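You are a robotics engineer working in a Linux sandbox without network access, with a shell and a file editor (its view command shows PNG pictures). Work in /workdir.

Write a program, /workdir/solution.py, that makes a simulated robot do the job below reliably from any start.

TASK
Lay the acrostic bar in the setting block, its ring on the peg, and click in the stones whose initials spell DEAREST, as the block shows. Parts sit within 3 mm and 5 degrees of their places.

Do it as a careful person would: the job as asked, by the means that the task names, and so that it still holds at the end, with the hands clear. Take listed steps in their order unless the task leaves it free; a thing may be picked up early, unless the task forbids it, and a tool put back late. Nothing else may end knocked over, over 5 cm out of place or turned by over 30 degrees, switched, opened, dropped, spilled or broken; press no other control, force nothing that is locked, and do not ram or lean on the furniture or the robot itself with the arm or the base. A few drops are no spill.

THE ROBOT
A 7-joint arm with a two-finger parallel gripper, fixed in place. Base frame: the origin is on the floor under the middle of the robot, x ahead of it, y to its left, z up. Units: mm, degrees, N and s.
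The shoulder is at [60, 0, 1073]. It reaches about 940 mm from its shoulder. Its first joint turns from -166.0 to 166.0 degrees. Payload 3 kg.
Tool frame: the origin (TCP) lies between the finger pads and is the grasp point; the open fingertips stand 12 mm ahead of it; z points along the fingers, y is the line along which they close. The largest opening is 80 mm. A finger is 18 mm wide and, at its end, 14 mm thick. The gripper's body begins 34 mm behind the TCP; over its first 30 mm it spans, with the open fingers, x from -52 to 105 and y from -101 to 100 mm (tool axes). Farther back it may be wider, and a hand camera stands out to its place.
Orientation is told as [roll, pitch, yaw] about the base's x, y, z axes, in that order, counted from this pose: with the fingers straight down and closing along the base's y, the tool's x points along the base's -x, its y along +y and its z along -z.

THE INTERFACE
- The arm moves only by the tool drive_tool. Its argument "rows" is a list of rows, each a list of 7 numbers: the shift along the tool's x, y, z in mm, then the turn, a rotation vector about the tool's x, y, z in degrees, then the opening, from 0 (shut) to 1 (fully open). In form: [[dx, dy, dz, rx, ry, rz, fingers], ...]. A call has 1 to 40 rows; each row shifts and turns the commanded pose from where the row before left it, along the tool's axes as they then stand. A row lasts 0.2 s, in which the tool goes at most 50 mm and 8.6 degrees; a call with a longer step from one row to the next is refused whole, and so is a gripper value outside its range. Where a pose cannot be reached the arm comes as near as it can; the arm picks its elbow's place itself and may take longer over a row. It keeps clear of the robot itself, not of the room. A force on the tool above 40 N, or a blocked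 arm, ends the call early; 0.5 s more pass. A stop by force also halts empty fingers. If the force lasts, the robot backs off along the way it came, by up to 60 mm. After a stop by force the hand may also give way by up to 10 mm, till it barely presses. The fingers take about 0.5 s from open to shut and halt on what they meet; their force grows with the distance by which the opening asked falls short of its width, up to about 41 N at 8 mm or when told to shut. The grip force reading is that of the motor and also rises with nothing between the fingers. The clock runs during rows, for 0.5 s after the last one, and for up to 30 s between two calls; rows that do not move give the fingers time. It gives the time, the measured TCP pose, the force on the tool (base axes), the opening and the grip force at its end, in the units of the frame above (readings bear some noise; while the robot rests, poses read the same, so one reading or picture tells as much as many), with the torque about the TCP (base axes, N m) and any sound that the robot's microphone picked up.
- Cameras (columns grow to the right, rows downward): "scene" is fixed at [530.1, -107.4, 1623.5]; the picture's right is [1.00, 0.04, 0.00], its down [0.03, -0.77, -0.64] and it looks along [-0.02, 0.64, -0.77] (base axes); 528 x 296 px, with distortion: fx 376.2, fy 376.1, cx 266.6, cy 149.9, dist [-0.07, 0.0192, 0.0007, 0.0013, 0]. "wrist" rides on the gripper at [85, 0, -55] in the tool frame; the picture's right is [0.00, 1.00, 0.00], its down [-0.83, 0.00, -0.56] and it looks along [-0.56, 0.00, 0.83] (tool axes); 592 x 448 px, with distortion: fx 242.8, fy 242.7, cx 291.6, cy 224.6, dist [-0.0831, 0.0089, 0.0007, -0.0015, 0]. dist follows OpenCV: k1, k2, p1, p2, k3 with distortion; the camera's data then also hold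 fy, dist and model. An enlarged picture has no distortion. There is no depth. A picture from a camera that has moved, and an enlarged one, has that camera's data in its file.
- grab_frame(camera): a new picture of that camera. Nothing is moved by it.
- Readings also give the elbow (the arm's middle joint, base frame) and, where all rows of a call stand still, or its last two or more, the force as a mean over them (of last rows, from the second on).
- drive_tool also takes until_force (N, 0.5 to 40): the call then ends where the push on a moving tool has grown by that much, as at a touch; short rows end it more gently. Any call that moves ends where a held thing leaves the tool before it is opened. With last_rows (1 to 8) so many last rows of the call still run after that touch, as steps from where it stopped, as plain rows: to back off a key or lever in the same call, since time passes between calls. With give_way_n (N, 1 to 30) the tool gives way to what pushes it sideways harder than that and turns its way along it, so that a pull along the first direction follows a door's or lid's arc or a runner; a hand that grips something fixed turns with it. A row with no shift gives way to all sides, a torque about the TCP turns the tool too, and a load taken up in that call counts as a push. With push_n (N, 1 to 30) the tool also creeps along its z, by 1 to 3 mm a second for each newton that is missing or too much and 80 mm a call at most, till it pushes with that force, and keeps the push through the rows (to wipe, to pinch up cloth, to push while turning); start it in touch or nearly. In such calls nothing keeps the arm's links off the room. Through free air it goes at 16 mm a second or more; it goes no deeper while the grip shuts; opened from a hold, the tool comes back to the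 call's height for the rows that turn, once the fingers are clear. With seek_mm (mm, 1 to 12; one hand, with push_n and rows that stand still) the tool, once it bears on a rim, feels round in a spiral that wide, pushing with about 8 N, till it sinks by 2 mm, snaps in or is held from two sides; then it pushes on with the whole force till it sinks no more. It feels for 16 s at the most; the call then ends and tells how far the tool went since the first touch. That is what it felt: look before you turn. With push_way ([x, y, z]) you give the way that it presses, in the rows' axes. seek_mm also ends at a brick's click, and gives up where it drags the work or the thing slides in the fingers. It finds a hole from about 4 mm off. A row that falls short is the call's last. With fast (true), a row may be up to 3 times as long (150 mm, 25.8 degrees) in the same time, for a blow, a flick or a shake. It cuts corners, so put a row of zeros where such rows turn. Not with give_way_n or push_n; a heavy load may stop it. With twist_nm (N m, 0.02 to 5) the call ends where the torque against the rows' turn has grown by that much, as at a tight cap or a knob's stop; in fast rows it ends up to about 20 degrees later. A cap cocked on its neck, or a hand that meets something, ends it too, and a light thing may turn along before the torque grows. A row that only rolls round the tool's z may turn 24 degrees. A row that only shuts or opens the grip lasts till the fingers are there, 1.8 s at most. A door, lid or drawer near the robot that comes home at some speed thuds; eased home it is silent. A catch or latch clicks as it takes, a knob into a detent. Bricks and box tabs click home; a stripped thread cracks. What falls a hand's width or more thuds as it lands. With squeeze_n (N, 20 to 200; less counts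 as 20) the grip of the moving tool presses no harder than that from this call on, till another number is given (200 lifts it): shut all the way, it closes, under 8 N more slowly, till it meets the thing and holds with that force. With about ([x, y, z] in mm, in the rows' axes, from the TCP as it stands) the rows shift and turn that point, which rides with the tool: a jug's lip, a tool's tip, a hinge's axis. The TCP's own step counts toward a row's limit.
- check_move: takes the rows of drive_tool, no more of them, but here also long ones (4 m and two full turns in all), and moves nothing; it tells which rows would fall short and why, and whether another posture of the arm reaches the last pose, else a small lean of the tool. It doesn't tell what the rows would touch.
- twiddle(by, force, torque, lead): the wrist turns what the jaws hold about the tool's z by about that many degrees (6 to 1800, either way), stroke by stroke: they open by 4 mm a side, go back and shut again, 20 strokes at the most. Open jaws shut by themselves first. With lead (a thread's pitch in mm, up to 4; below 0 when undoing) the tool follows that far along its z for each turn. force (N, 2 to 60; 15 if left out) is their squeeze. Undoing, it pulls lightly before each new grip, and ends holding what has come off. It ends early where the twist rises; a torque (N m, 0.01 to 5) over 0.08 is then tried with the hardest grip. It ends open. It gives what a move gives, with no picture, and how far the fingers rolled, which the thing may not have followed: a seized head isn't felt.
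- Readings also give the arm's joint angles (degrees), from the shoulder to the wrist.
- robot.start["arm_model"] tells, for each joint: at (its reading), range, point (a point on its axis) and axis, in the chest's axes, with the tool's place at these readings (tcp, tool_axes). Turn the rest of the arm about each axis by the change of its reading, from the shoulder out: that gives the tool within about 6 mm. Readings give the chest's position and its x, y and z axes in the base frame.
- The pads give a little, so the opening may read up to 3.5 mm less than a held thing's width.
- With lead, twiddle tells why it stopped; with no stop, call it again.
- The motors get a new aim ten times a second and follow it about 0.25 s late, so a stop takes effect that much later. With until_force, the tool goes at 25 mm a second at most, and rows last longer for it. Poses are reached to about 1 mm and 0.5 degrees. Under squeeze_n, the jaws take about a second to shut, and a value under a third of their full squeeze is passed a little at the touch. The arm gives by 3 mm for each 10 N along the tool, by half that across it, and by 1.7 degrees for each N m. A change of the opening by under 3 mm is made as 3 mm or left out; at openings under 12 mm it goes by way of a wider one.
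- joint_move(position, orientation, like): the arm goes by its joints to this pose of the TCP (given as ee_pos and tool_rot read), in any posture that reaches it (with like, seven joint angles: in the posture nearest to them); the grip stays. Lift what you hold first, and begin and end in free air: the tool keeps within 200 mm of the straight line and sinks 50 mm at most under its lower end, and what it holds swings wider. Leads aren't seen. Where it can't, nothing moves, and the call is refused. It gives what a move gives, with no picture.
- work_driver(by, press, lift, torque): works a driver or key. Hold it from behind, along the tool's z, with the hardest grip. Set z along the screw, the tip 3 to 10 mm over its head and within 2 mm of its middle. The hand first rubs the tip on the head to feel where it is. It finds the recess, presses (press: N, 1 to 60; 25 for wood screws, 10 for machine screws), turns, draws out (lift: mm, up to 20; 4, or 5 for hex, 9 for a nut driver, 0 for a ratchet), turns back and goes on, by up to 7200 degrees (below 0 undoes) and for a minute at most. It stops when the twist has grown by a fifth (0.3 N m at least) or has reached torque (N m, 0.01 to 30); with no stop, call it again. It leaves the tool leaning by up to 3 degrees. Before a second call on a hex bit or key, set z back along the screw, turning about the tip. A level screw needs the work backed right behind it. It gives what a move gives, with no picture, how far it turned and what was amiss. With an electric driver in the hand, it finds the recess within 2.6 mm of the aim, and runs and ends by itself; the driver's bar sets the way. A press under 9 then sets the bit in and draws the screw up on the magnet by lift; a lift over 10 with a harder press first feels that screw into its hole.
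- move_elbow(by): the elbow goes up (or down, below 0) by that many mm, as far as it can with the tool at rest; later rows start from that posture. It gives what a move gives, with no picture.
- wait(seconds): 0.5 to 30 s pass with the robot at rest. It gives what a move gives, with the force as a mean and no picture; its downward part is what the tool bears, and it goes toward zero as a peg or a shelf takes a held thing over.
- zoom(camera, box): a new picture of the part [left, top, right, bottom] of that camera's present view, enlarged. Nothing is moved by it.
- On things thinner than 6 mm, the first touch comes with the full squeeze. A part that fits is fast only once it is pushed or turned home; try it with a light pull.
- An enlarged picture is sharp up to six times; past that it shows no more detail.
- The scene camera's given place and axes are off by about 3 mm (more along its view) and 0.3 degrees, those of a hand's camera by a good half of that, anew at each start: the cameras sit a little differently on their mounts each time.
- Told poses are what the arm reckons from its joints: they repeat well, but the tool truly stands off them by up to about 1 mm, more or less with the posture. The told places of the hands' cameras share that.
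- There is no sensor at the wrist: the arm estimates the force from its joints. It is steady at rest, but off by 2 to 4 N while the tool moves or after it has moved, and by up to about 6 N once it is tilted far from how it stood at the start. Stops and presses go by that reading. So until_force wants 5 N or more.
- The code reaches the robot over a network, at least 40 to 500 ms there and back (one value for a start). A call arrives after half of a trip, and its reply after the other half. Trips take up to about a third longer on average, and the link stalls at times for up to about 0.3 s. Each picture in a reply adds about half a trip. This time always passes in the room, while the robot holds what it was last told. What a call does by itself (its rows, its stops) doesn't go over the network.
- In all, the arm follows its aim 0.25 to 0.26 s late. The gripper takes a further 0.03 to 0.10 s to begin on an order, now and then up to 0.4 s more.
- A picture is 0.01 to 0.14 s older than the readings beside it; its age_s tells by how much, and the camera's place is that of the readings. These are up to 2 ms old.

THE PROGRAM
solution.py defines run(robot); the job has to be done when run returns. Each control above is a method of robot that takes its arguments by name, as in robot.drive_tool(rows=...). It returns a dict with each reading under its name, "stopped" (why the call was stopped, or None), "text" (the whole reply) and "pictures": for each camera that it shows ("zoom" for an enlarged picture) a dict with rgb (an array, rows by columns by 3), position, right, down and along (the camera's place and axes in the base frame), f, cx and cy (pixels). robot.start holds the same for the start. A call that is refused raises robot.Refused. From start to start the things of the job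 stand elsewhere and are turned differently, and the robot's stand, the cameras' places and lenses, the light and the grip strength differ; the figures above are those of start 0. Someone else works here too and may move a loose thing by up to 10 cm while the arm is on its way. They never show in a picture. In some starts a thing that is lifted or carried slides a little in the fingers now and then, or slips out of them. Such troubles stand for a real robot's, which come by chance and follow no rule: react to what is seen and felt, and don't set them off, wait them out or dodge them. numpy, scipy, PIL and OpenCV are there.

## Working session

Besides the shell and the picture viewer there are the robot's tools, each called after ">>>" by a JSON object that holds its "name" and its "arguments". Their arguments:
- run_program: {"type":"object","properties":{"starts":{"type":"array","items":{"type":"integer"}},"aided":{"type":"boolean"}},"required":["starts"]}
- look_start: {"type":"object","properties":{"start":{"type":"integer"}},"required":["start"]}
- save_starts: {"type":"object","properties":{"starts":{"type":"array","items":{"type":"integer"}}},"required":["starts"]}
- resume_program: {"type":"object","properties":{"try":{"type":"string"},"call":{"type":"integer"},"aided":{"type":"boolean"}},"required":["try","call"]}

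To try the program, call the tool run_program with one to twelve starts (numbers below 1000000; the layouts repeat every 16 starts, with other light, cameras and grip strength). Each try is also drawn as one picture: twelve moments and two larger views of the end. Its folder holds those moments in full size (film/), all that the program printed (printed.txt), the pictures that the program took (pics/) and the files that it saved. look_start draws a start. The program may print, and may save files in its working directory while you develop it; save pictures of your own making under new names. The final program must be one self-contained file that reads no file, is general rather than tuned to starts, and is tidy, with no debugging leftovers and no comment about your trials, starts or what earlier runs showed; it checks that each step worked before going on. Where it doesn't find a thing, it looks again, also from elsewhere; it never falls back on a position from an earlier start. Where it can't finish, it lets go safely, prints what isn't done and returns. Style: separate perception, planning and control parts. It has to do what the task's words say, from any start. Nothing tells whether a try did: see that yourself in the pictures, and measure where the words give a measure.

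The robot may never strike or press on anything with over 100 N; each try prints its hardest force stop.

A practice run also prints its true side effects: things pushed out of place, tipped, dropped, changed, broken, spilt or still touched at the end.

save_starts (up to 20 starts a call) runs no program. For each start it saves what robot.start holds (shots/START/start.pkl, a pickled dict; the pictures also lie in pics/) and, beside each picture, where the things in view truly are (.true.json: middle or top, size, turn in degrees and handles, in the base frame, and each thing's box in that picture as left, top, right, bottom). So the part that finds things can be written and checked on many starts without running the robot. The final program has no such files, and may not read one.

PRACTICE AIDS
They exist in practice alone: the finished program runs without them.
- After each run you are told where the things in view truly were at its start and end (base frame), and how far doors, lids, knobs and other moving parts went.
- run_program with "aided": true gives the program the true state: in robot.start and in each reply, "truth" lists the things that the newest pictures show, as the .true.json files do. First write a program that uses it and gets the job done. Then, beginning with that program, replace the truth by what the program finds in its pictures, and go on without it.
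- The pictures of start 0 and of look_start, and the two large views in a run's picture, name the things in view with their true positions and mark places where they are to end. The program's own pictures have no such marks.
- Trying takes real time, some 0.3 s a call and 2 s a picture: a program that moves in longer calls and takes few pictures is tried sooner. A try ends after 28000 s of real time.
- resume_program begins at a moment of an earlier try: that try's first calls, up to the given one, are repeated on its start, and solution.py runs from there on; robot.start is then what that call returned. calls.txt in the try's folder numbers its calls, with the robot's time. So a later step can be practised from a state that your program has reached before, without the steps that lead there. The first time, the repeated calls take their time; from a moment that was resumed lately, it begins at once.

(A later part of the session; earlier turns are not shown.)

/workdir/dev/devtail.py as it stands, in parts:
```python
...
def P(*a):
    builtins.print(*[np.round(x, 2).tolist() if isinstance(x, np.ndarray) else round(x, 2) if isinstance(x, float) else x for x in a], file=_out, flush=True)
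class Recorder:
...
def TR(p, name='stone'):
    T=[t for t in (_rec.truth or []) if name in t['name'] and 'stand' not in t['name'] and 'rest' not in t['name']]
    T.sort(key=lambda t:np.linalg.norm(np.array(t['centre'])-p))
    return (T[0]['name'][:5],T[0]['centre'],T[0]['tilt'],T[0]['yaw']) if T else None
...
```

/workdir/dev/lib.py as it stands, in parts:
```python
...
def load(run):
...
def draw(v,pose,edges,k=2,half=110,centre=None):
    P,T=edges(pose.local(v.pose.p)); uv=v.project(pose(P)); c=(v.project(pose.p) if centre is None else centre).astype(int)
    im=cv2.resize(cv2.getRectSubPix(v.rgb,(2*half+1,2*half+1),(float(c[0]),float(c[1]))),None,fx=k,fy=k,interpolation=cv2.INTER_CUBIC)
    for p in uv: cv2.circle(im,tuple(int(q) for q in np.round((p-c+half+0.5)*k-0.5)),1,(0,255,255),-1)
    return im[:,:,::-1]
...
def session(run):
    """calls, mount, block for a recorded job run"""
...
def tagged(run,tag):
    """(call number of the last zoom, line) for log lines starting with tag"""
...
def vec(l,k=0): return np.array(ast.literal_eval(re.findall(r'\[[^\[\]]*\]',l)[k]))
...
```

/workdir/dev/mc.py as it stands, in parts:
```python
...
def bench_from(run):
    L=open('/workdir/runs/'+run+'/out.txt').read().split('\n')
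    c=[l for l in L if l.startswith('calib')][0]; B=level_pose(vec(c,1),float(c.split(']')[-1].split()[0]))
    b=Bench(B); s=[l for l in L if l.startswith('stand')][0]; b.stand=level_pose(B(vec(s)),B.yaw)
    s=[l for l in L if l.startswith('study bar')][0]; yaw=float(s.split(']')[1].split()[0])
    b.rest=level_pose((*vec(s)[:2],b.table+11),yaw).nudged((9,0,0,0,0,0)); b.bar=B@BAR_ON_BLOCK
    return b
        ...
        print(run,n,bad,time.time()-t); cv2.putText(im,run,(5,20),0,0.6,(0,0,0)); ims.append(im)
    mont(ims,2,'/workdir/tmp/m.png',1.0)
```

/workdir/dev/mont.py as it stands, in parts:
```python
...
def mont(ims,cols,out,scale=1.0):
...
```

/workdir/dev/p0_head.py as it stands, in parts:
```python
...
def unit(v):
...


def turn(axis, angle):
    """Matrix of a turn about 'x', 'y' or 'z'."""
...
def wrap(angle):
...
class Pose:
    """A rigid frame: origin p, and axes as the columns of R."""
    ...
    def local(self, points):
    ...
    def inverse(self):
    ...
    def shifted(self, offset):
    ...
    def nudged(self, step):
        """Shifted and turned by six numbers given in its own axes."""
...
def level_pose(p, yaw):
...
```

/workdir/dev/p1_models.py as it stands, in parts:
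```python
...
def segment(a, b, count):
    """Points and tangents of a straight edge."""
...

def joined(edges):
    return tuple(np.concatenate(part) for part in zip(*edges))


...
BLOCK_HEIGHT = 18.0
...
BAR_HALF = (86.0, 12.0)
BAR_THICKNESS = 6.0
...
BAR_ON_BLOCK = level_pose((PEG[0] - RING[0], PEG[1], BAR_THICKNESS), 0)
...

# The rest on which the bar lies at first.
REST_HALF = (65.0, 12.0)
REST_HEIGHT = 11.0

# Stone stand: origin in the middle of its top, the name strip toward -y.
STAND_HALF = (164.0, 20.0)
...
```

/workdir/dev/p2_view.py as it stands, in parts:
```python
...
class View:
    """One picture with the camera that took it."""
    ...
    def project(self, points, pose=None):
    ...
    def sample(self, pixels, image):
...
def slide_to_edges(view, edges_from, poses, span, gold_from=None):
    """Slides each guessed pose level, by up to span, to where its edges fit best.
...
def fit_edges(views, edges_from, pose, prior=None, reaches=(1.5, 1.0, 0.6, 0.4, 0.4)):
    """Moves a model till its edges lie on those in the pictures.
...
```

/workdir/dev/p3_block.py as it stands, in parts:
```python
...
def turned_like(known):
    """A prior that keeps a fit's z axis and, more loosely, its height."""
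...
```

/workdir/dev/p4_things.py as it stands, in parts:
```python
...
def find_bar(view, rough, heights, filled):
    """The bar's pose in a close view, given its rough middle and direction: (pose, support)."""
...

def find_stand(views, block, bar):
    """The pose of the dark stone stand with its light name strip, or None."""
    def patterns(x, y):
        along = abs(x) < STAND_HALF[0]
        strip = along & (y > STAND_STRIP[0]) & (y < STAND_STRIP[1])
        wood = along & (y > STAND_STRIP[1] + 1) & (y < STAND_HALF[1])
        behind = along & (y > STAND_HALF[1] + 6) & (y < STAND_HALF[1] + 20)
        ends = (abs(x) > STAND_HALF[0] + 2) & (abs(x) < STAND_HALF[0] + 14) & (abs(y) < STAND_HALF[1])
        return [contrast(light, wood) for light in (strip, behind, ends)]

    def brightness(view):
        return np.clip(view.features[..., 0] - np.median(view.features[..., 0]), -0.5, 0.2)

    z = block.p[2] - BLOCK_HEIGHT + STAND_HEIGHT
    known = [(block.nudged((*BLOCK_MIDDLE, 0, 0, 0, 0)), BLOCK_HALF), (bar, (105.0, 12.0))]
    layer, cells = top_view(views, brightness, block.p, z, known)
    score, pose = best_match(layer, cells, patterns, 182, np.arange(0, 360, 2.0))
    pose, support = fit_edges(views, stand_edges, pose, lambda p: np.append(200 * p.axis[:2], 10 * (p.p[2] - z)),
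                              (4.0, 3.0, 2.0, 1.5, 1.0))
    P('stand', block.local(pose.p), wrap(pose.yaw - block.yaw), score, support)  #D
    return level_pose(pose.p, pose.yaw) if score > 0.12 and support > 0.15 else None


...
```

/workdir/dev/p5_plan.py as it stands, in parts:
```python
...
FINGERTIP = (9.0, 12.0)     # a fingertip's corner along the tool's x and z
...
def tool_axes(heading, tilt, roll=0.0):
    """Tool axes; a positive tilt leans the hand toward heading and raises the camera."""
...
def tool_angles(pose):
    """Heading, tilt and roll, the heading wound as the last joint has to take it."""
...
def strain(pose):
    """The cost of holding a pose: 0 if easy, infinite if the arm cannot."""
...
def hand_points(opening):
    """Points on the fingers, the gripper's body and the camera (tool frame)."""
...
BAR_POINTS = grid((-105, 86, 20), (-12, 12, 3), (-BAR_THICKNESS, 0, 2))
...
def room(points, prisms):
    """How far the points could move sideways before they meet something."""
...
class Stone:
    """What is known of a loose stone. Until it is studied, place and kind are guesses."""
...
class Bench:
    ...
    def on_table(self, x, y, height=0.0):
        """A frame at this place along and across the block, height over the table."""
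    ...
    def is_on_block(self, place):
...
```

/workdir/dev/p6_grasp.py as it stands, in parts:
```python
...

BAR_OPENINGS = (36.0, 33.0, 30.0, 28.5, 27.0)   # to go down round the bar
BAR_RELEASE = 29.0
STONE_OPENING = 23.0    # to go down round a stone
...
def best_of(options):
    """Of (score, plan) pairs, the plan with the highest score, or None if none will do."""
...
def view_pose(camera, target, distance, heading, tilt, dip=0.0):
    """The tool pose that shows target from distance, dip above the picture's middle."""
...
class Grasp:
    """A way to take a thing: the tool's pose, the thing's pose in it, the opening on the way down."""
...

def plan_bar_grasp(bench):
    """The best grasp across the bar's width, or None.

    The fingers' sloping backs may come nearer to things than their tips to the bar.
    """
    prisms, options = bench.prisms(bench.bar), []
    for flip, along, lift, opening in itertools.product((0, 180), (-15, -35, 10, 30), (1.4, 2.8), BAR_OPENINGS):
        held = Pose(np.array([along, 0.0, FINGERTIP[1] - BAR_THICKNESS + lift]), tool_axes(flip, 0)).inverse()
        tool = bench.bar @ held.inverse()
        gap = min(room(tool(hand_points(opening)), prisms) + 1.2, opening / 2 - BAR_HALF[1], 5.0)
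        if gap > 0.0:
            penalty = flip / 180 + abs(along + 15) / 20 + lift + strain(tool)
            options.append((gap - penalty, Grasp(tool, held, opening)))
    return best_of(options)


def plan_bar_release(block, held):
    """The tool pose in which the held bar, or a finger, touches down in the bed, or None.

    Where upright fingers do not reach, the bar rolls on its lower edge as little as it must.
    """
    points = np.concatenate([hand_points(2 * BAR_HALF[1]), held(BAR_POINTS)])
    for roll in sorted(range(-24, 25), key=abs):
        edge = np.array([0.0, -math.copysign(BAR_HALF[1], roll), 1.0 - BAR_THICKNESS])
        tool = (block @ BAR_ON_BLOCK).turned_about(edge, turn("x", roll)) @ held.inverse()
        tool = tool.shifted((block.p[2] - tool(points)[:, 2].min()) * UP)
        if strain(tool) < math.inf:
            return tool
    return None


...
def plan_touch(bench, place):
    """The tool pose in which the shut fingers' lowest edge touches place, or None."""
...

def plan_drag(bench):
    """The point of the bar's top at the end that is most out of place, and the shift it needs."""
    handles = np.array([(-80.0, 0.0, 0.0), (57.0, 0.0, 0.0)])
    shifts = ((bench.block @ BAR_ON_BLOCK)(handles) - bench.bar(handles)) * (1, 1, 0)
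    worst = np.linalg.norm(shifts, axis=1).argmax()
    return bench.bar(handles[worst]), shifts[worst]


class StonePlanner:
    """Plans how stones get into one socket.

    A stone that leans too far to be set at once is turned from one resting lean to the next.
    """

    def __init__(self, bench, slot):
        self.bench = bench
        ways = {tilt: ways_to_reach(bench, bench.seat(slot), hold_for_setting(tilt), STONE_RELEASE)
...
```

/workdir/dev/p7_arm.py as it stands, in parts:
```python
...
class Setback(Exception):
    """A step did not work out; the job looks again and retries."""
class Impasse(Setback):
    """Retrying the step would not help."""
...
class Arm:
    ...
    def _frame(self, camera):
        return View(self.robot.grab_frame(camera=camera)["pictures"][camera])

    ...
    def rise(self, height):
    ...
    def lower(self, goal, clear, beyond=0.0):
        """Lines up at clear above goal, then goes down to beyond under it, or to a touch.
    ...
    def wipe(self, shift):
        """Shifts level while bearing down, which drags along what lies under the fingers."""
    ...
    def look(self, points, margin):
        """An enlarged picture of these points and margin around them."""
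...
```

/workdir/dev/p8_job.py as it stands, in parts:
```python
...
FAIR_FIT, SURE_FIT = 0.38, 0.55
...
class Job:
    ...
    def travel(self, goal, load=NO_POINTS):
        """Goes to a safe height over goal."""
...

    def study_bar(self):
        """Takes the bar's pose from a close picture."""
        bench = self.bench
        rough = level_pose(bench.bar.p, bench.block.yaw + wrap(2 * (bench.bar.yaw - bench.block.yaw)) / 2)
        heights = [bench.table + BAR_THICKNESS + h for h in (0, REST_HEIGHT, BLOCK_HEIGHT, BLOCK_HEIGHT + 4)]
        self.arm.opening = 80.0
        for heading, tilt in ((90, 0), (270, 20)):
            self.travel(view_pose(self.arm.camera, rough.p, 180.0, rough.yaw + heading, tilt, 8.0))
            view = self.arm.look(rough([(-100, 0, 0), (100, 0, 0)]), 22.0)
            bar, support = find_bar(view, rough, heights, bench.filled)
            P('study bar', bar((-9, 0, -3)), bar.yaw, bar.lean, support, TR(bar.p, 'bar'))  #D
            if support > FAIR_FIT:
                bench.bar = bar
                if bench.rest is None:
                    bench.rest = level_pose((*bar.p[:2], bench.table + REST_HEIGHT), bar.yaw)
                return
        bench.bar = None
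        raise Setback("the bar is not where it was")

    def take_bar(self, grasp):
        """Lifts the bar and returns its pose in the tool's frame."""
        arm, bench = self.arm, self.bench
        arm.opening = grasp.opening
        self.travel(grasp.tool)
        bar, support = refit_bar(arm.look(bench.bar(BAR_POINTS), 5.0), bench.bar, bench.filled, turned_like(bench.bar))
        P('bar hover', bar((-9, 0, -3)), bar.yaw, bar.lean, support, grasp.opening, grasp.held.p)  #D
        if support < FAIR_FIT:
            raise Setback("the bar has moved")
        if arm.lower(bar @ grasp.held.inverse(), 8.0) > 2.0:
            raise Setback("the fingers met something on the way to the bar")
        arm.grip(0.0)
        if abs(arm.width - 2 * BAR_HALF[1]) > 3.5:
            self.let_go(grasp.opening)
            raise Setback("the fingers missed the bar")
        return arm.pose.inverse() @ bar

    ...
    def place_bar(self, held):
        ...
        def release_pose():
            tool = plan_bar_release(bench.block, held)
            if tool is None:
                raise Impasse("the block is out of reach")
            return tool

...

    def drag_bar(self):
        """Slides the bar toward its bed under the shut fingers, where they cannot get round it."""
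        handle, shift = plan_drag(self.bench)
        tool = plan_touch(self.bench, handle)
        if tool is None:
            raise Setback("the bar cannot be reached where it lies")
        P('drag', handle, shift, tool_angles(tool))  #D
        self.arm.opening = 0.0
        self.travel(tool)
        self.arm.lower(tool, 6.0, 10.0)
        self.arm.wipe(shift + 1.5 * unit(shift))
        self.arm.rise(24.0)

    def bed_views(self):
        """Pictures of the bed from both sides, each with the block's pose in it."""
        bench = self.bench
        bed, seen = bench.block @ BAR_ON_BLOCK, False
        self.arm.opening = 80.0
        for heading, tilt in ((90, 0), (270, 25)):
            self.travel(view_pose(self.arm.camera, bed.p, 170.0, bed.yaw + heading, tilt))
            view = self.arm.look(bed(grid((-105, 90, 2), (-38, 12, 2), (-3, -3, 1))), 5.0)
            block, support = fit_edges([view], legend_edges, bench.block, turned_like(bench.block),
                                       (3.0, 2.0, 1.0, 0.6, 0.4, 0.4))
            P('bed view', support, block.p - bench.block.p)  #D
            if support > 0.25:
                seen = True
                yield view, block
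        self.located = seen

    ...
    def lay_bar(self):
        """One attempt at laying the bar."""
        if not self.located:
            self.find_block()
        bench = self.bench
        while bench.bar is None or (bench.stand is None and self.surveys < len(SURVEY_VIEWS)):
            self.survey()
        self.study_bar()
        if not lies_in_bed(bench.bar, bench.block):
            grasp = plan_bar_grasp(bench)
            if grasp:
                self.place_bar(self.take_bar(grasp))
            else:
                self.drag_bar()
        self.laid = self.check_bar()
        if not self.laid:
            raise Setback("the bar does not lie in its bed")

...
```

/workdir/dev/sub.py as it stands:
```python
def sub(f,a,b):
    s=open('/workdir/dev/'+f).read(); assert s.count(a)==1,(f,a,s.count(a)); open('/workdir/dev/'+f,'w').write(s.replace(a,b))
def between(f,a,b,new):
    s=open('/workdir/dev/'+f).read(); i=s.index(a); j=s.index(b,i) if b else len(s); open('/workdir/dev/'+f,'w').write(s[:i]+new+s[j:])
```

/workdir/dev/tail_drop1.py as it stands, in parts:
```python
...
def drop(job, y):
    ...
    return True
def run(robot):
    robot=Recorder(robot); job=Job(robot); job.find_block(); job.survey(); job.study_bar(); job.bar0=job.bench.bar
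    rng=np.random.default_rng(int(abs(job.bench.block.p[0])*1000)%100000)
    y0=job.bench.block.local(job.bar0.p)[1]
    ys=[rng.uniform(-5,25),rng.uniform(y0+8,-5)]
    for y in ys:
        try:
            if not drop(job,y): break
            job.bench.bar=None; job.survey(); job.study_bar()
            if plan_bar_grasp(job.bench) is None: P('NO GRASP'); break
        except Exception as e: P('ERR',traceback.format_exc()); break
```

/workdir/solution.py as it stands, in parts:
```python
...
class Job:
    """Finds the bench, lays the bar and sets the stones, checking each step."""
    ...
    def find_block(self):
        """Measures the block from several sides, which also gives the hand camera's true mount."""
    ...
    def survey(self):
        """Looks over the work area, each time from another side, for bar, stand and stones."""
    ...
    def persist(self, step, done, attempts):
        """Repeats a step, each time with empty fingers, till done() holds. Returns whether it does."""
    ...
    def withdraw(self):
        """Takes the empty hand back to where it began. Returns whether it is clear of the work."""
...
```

```bash
cd /workdir/dev; python3 - <<'E'
from sub import *
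sub('p6_grasp.py','''BAR_OPENINGS = (36.0, 33.0, 30.0, 28.5, 27.0)   # to go down round the bar
''','''BAR_HOLDS = (-15, -35, 10, 30, -50, 50)         # along the bar, between the guides of its bed
BAR_OPENINGS = (36.0, 33.0, 30.0, 28.5, 27.0)   # to go down round the bar
''')
between('p6_grasp.py','def plan_bar_grasp','def plan_bar_release','''def plan_bar_grasp(bench):
    """The best grasp across the bar's width with which it can be laid in its bed, or None.

    The fingers' sloping backs may come nearer to things than their tips to the bar.
    """
    prisms, options = bench.prisms(bench.bar), []
    for flip, along, lift, opening in itertools.product((0, 180), BAR_HOLDS, (1.4, 2.8), BAR_OPENINGS):
        held = Pose(np.array([along, 0.0, FINGERTIP[1] - BAR_THICKNESS + lift]), tool_axes(flip, 0)).inverse()
        tool = bench.bar @ held.inverse()
        gap = min(room(tool(hand_points(opening)), prisms) + 1.2, opening / 2 - BAR_HALF[1], 5.0)
        if gap > 0.0 and plan_bar_release(bench.block, held):
            penalty = flip / 180 + abs(along + 15) / 20 + lift + strain(tool)
            options.append((gap - penalty, Grasp(tool, held, opening)))
    return best_of(options)


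''')
between('p6_grasp.py','def plan_drag','class StonePlanner','''def plan_drag_to_bed(bench):
    """The point of the bar's top at the end that is most out of place, and the shift it needs."""
    handles = np.array([(-80.0, 0.0, 0.0), (57.0, 0.0, 0.0)])
    shifts = ((bench.block @ BAR_ON_BLOCK)(handles) - bench.bar(handles)) * (1, 1, 0)
    worst = np.linalg.norm(shifts, axis=1).argmax()
    return bench.bar(handles[worst]), shifts[worst]


def plan_drag_out(bench):
    """A point of the bar's top and the shift that draws the bar to where it can be gripped, or None.

    The way keeps off the block and the stand, and if it can, off the lighter things too.
    """
    top = bench.bar(BAR_POINTS[BAR_POINTS[:, 2] == 0.0])
    firm, light = replace(bench, rest=None, stones=[]).prisms(bench.bar), bench.prisms(bench.bar)
    shifts = []
    for heading in range(0, 360, 15):
        way, crowding = turn("z", bench.block.yaw + heading)[:, 0], 0.0
        for length in range(10, 150, 10):
            if room(top + length * way, firm) < min(room(top, firm), 2.0) - 1.0:
                break
            crowding += max(-room(top + length * way, light), 0.0)
            shifts.append((length + 2.0 * crowding, length * way))
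    for _, shift in sorted(shifts, key=lambda option: option[0]):
        if plan_bar_grasp(replace(bench, bar=bench.bar.shifted(shift))):
            return bench.bar((70.0 * unit(shift) @ bench.bar.R[:, 0], 0.0, 0.0)), shift + 5.0 * unit(shift)
    return None


''')
between('p8_job.py','    def drag_bar','    def bed_views','''    def drag_bar(self):
        """Slides the bar under the shut fingers where they cannot get round it."""
        bench = self.bench
        drag = plan_drag_to_bed(bench) if bench.is_on_block(bench.bar.p) else plan_drag_out(bench)
        tool = drag and plan_touch(bench, drag[0])
        if tool is None:
            raise Setback("the bar cannot be reached where it lies")
        P('drag', *drag, tool_angles(tool))  #D
        self.arm.opening = 0.0
        self.travel(tool)
        self.arm.lower(tool, 6.0, 10.0)
        self.arm.wipe(drag[1] + 1.5 * unit(drag[1]))
        self.arm.rise(24.0)
        bench.bar = bench.bar.shifted(drag[1])

''')
sub('p8_job.py','''raise Impasse("the block is out of reach")''','''raise Setback("the bed cannot be reached with this hold")''')
E
cat > b16.py <<'E'
from mc import *
for run in sorted(glob.glob('../runs/024_*')):
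    run=run.split('/')[-1]
    L=open('/workdir/runs/'+run+'/out.txt').read().split('\n')
    if not any('NO GRASP' in l for l in L): continue
    b=bench_from(run)
    s=[l for l in L if l.startswith('study bar')][-1]; yaw=float(s.split(']')[1].split()[0])
    b.bar=level_pose(vec(s),yaw).nudged((9,0,3,0,0,0))
    sv=[l for l in L if l.startswith('survey')][-1]
    for k,xy in ast.literal_eval(sv[7:sv.index(')]')+2]): b.stones.append(Stone(b.on_table(*xy,11),k))
    t=time.time(); d=plan_drag_out(b)
    print(run,np.round(b.block.local(b.bar.p)),'rest',np.round(b.block.local(b.rest.p)),[np.round(b.block.local(s.pose.p)[:2]).tolist() for s in b.stones if b.block.local(s.pose.p)[1]>-95],round(time.time()-t,1))
    if d: tool=plan_touch(b,d[0]); print('   ',np.round(b.bar.local(d[0])),np.round(d[1]@b.block.R),tool and np.round(tool_angles(tool)-[b.block.yaw,0,0]))
E
python3 b16.py
```

```text
024_start0 [  7. -37. -13.] rest [  7. -64.  -7.] [[-259.0, -23.0], [-141.0, -30.0], [172.0, -46.0], [185.0, 33.0], [15.0, 148.0], [255.0, -86.0], [260.0, -9.0]] 4.0
    [-1. -0.  0.] [ -0. -25.   0.] [271.  15.   0.]
024_start10 [ 51. -35. -13.] rest [ 60. -66.  -7.] [[-167.0, -38.0], [-189.0, 25.0], [14.0, 150.0], [258.0, -59.0], [204.0, -78.0]] 3.4
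    [-49.   0.   0.] [-18. -18.   0.] [101.  25.  -0.]
024_start14 [ -5. -46. -13.] rest [ -8. -57.  -7.] [[-163.0, -60.0], [14.0, 148.0], [223.0, -70.0], [279.0, -32.0], [203.0, -1.0], [207.0, 35.0]] 1.1
    [59.  0.  0.] [13. -7.  0.] [267.  10.   0.]
024_start4 [-31. -50. -12.] rest [-54. -60.  -7.] [[-209.0, -50.0], [126.0, -46.0], [85.0, -70.0], [191.0, -91.0], [209.0, -44.0], [6.0, 150.0]] 1.0
    [-61.   0.   0.] [-13.  -7.   0.] None
024_start5 [ 13. -38. -13.] rest [ 16. -49.  -7.] [[-222.0, -35.0], [-129.0, -35.0], [140.0, -78.0], [173.0, 27.0], [16.0, 148.0], [238.0, -13.0]] 1.2
    [33.  0.  0.] [  8. -13.   0.] None
024_start6 [ -8. -48. -11.] rest [-23. -72.  -7.] [[-156.0, -57.0], [-156.0, -6.0], [-217.0, 53.0], [-4.0, -73.0], [92.0, -51.0], [16.0, 149.0], [223.0, 3.0]] 0.6
    [-67.   0.   0.] [14. -4.  0.] [177.  25.   0.]
024_start9 [ -4. -33. -13.] rest [-10. -58.  -7.] [[-144.0, -59.0], [-234.0, -69.0], [160.0, -72.0], [156.0, 19.0], [13.0, 149.0], [203.0, 22.0]] 2.9
    [-20.   0.   0.] [ -6. -24.   0.] [271.  40.   0.]
```

```bash
cd /workdir/dev; cat > b17.py <<'E'
from mc import *
ims=[]
for run in ['024_start0','024_start1','024_start14','024_start9']:
    C,M,B=session(run); b=bench_from(run)
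    n,l=tagged(run,'DROPPED')[0]
    v=View(C[n][2]['pictures']['zoom'],M)
    for h in (3,11):
        x,y=np.meshgrid(np.arange(-90,90,0.2),np.arange(25,-25,-0.2))
        pts=b.rest(np.stack([x,y,0*x+h-11],-1)); im=v.sample(v.project(pts),v.rgb)[...,::-1].copy()
        for u in range(-80,90,10): cv2.line(im,(int((u+90)*5),0),(int((u+90)*5),12 if u else 30),(255,255,255),1)
        for u in range(-20,30,10): cv2.line(im,(0,int((25-u)*5)),(12,int((25-u)*5)),(255,255,255),1)
        cv2.putText(im,f'{run} h{h}',(15,240),0,0.6,(255,255,255),2); ims.append(im)
    print(np.round(b.rest.local(v.pose.p)))
mont(ims,2,'/workdir/tmp/m.png',1.0)
E
python3 b17.py; grep -il rest ../start0/pics/*.json ../shots/*/pics/*.true.json | head -3; python3 - <<'E'
import json,glob
f=sorted(glob.glob('/workdir/shots/*/pics/*scene.true.json'))[0]
d=json.load(open(f)); print([ (t['name'],t.get('size')) for t in (d if isinstance(d,list) else d.get('things',d))])
E
```

```text
[  0.  80. 189.]
[ 18.  71. 187.]
[ 11.  73. 187.]
[ 30.  72. 189.]
../shots/1/pics/000_scene.true.json
../shots/1/pics/000_wrist.true.json
../shots/10/pics/000_scene.true.json
[('acrostic bar', [190.0, 24.0, 6.0]), ('sapphire stone', [15.0, 15.0, 17.0]), ('emerald stone', [15.0, 15.0, 17.0]), ('ruby stone', [15.0, 15.0, 17.0]), ('topaz stone', [15.0, 15.0, 17.0]), ('diamond stone', [15.0, 15.0, 17.0]), ('emerald stone', [15.0, 15.0, 17.0]), ('amethyst stone', [15.0, 15.0, 17.0])]
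```

View /workdir/tmp/m.png

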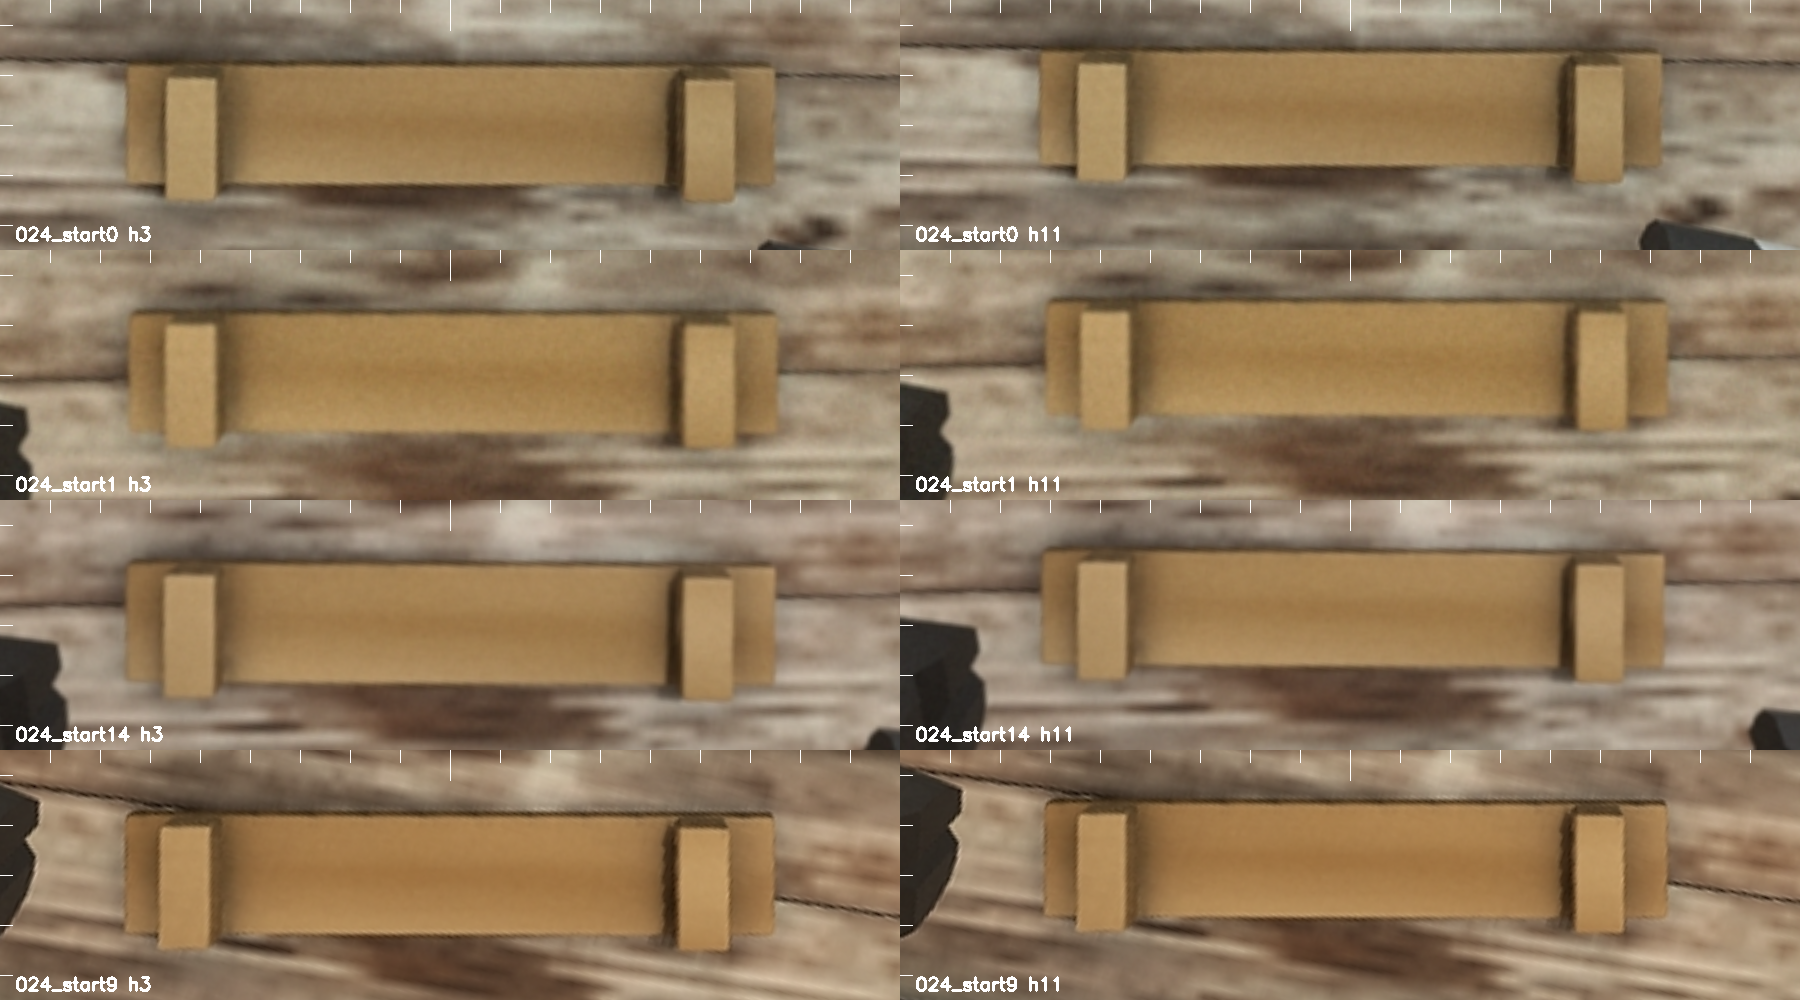

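```bash
cd /workdir/dev; python3 - <<'E'
from sub import *
sub('p1_models.py','''def joined(edges):''','''def rectangle(centre, half):
    """The four edges of a level rectangle, with a point every 3 mm."""
    corners = centre + np.array([(1, 1, 0), (-1, 1, 0), (-1, -1, 0), (1, -1, 0)]) * (*half, 0.0)
    return [segment(a, b, round(np.linalg.norm(b - a) / 3)) for a, b in zip(corners, np.roll(corners, 1, 0))]


def joined(edges):''')
sub('p1_models.py','''# The rest on which the bar lies at first.
REST_HALF = (65.0, 12.0)
REST_HEIGHT = 11.0

''','''# The rest on which the bar lies at first, a slab with two posts: origin between the posts' tops.
REST_HALF = (65.0, 12.0)
REST_HEIGHT = 11.0


def rest_edges(_eye):
    posts = rectangle((-50, 0, 0), (5, 12)) + rectangle((50, 0, 0), (5, 12))
    return joined(2 * posts + rectangle((0, 0, 3 - REST_HEIGHT), REST_HALF))


''')
sub('p4_things.py','''def find_stand(''','''def find_rest(view, known):
    """The pose of the bar's rest, which may have been knocked from its known one: (pose, support)."""
    guesses = [known.nudged((0, 0, 0, 0, 0, swing)) for swing in range(-30, 31, 2)]
    slid = slide_to_edges(view, rest_edges, guesses, 40.0)
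    rest, support = max((fit_edges([view], rest_edges, guess, turned_like(known)) for _, guess in slid[:3]),
                        key=lambda fit: fit[1])
    return level_pose((*rest.p[:2], known.p[2]), rest.yaw), support


def find_stand(''')
E
cat > b18.py <<'E'
from mc import *
ims=[]
for f in sorted(glob.glob(sys.argv[1])):
    run=f.split('/')[-2]; C,M,B=session(run); b=bench_from(run)
    for n,l in tagged(run,'DROPPED'):
        v=View(C[n][2]['pictures']['zoom'],M); t=time.time()
        r,s=find_rest(v,b.rest); print(run,np.round(b.rest.local(r.p),1),round(wrap(r.yaw-b.rest.yaw),1),round(s,2),round(time.time()-t,1))
        ims.append(draw(v,r,rest_edges,1,150)[60:240])
mont(ims,5,'/workdir/tmp/m.png',1.0)
E
python3 b18.py '../runs/024_*/calls.pkl'
```

```text
024_start0 [ 0.2 -0.1  0. ] -0.2 0.5 0.1
024_start0 [-0.2 -0.3  0. ] -0.2 0.52 0.1
024_start1 [0.5 0.1 0. ] 0.3 0.48 0.1
024_start1 [  2.3 -17.2   0. ] 13.8 0.54 0.1
024_start10 [-0.2 -0.5  0. ] -0.1 0.55 0.1
024_start10 [ -2. -12.   0.] -9.5 0.5 0.1
024_start14 [0.1 0.2 0. ] -0.3 0.46 0.1
024_start14 [ 10.9 -26.7   0. ] -4.0 0.51 0.1
024_start4 [-14.6  10.1   0. ] -0.1 0.34 0.1
024_start5 [0.  0.2 0. ] -0.4 0.47 0.1
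024_start5 [-27.9  44.9   0. ] -1.3 0.3 0.1
024_start6 [0.1 0.  0. ] -0.2 0.46 0.1
024_start6 [-0.2 -1.5  0. ] 1.3 0.46 0.1
024_start9 [-0.1  0.   0. ] -0.2 0.49 0.1
024_start9 [-1.3 -8.7  0. ] -7.9 0.51 0.1
```

View /workdir/tmp/m.png

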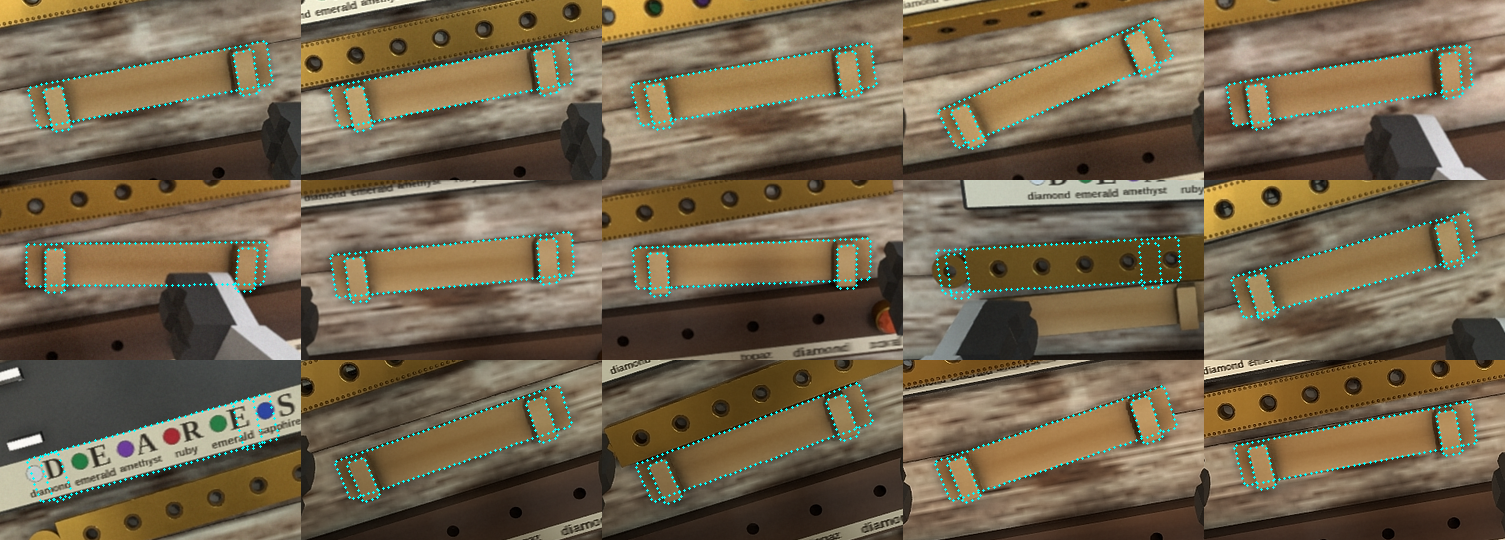

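```bash
cd /workdir/dev; python3 - <<'E'
from sub import *
between('p8_job.py','    def study_bar','    def take_bar','''    def views_across(self, pose, half):
        """Close pictures of a long thing from one side, then from the other."""
        self.arm.opening = 80.0
        for heading, tilt in ((90, 0), (270, 20)):
            self.travel(view_pose(self.arm.camera, pose.p, 180.0, pose.yaw + heading, tilt, 8.0))
            yield self.arm.look(pose([(-half, 0, 0), (half, 0, 0)]), 122.0 - half)

    def study_bar(self):
        """Takes the bar's pose from a close picture."""
        bench = self.bench
        rough = level_pose(bench.bar.p, bench.block.yaw + wrap(2 * (bench.bar.yaw - bench.block.yaw)) / 2)
        heights = [bench.table + BAR_THICKNESS + h for h in (0, REST_HEIGHT, BLOCK_HEIGHT, BLOCK_HEIGHT + 4)]
        for view in self.views_across(rough, 100.0):
            bar, support = find_bar(view, rough, heights, bench.filled)
            P('study bar', bar((-9, 0, -3)), bar.yaw, bar.lean, support, TR(bar.p, 'bar'))  #D
            if support > FAIR_FIT:
                bench.bar = bar
                return
        bench.bar = None
        raise Setback("the bar is not where it was")

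    def study_rest(self):
        """Notes the bar's rest: at first it is under the bar; later a falling bar may have knocked it."""
        bench = self.bench
        if bench.rest is None:
            bench.rest = level_pose((*bench.bar.p[:2], bench.table + REST_HEIGHT), bench.bar.yaw)
        elif bench.bar.p[2] < bench.table + REST_HEIGHT + BAR_THICKNESS / 2:
            for view in self.views_across(bench.rest, REST_HALF[0]):
                rest, support = find_rest(view, bench.rest)
                P('study rest', bench.rest.local(rest.p), wrap(rest.yaw - bench.rest.yaw), support)  #D
                if support > FAIR_FIT:
                    bench.rest = rest
                    break

''')
sub('p8_job.py','''        self.study_bar()
        if not lies_in_bed''','''        self.study_bar()
        self.study_rest()
        if not lies_in_bed''')
between('p6_grasp.py','def plan_drag_out','class StonePlanner','''def plan_drag_out(bench):
    """A point of the bar's top and the shift that draws the bar to where it can be gripped, or None.

    The way keeps off the fixtures, and if it can, off the stones too.
    """
    top = bench.bar(BAR_POINTS[BAR_POINTS[:, 2] == 0.0])
    fixtures, prisms, shifts = bench.fixtures(), bench.prisms(bench.bar), []
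    for heading in range(0, 360, 10):
        way, crowding = turn("z", bench.block.yaw + heading)[:, 0], 0.0
        for length in range(10, 150, 10):
            if room(top + length * way, fixtures) < min(room(top, fixtures), 0.0) - 3.0:
                break
            crowding += max(-room(top + length * way, prisms), 0.0)
            shifts.append((length + 3.0 * crowding, length * way))
    for _, shift in sorted(shifts, key=lambda option: option[0]):
        if plan_bar_grasp(replace(bench, bar=bench.bar.shifted(shift))):
            return bench.bar((70.0 * unit(shift) @ bench.bar.R[:, 0], 0.0, 0.0)), shift + 4.0 * unit(shift)
    return None


''')
sub('b16.py',"    t=time.time(); d=","""    C,M,B=session(run); r,s=find_rest(View(C[tagged(run,'DROPPED')[-1][0]][2]['pictures']['zoom'],M),b.rest)
    if s>0.38: b.rest=r
    t=time.time(); d=""")
E
python3 b16.py
```

```text
024_start0 [  7. -37. -13.] rest [  7. -64.  -7.] [[-259.0, -23.0], [-141.0, -30.0], [172.0, -46.0], [185.0, 33.0], [15.0, 148.0], [255.0, -86.0], [260.0, -9.0]] 6.1
    [70.  0.  0.] [64.  0.  0.] [268.  30.   0.]
024_start10 [ 51. -35. -13.] rest [ 58. -78.  -7.] [[-167.0, -38.0], [-189.0, 25.0], [14.0, 150.0], [258.0, -59.0], [204.0, -78.0]] 3.8
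    [70. -0.  0.] [24.  0.  0.] [188.  10.   0.]
024_start14 [ -5. -46. -13.] rest [  2. -84.  -7.] [[-163.0, -60.0], [14.0, 148.0], [223.0, -70.0], [279.0, -32.0], [203.0, -1.0], [207.0, 35.0]] 5.7
    [-70.   0.   0.] [-24.   0.   0.] [210.  10.   0.]
024_start4 [-31. -50. -12.] rest [-54. -60.  -7.] [[-209.0, -50.0], [126.0, -46.0], [85.0, -70.0], [191.0, -91.0], [209.0, -44.0], [6.0, 150.0]] 1.1
    [65. -0.  0.] [13. -5.  0.] [205.  10.   0.]
024_start5 [ 13. -38. -13.] rest [ 16. -49.  -7.] [[-222.0, -35.0], [-129.0, -35.0], [140.0, -78.0], [173.0, 27.0], [16.0, 148.0], [238.0, -13.0]] 3.1
    [33.  0.  0.] [  7. -12.   0.] None
024_start6 [ -8. -48. -11.] rest [-23. -73.  -7.] [[-156.0, -57.0], [-156.0, -6.0], [-217.0, 53.0], [-4.0, -73.0], [92.0, -51.0], [16.0, 149.0], [223.0, 3.0]] 0.4
    [-68.  -0.   0.] [14. -2.  0.] [39. 10.  0.]
024_start9 [ -4. -33. -13.] rest [-10. -67.  -7.] [[-144.0, -59.0], [-234.0, -69.0], [160.0, -72.0], [156.0, 19.0], [13.0, 149.0], [203.0, 22.0]] 7.0
    [70. -0.  0.] [74. -0.  0.] [121.  10.   0.]
```

```bash
cd /workdir/dev; python3 - <<'E'
s=open('tail_drop1.py').read()
s=s[:s.index('def run(robot):')]+'''def run(robot):
    robot=Recorder(robot); job=Job(robot); job.find_block(); job.survey(); job.study_bar(); job.study_rest(); job.bar0=job.bench.bar
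    rng=np.random.default_rng(int(abs(job.bench.block.p[0])*1000)%100000)
    y0=job.bench.block.local(job.bar0.p)[1]
    drop(job,rng.uniform(y0+12,-12)); job.bench.bar=None
    ok=job.persist(job.lay_bar, lambda: job.laid, 10); P('RESULT',ok); print('laid',ok)
    job.withdraw()
'''
open('tail_drop2.py','w').write(s)
E
cat p[0-8]*.py devtail.py tail_drop2.py > ../solution.py; python3 -m py_compile ../solution.py
```

```text
(no output)
```

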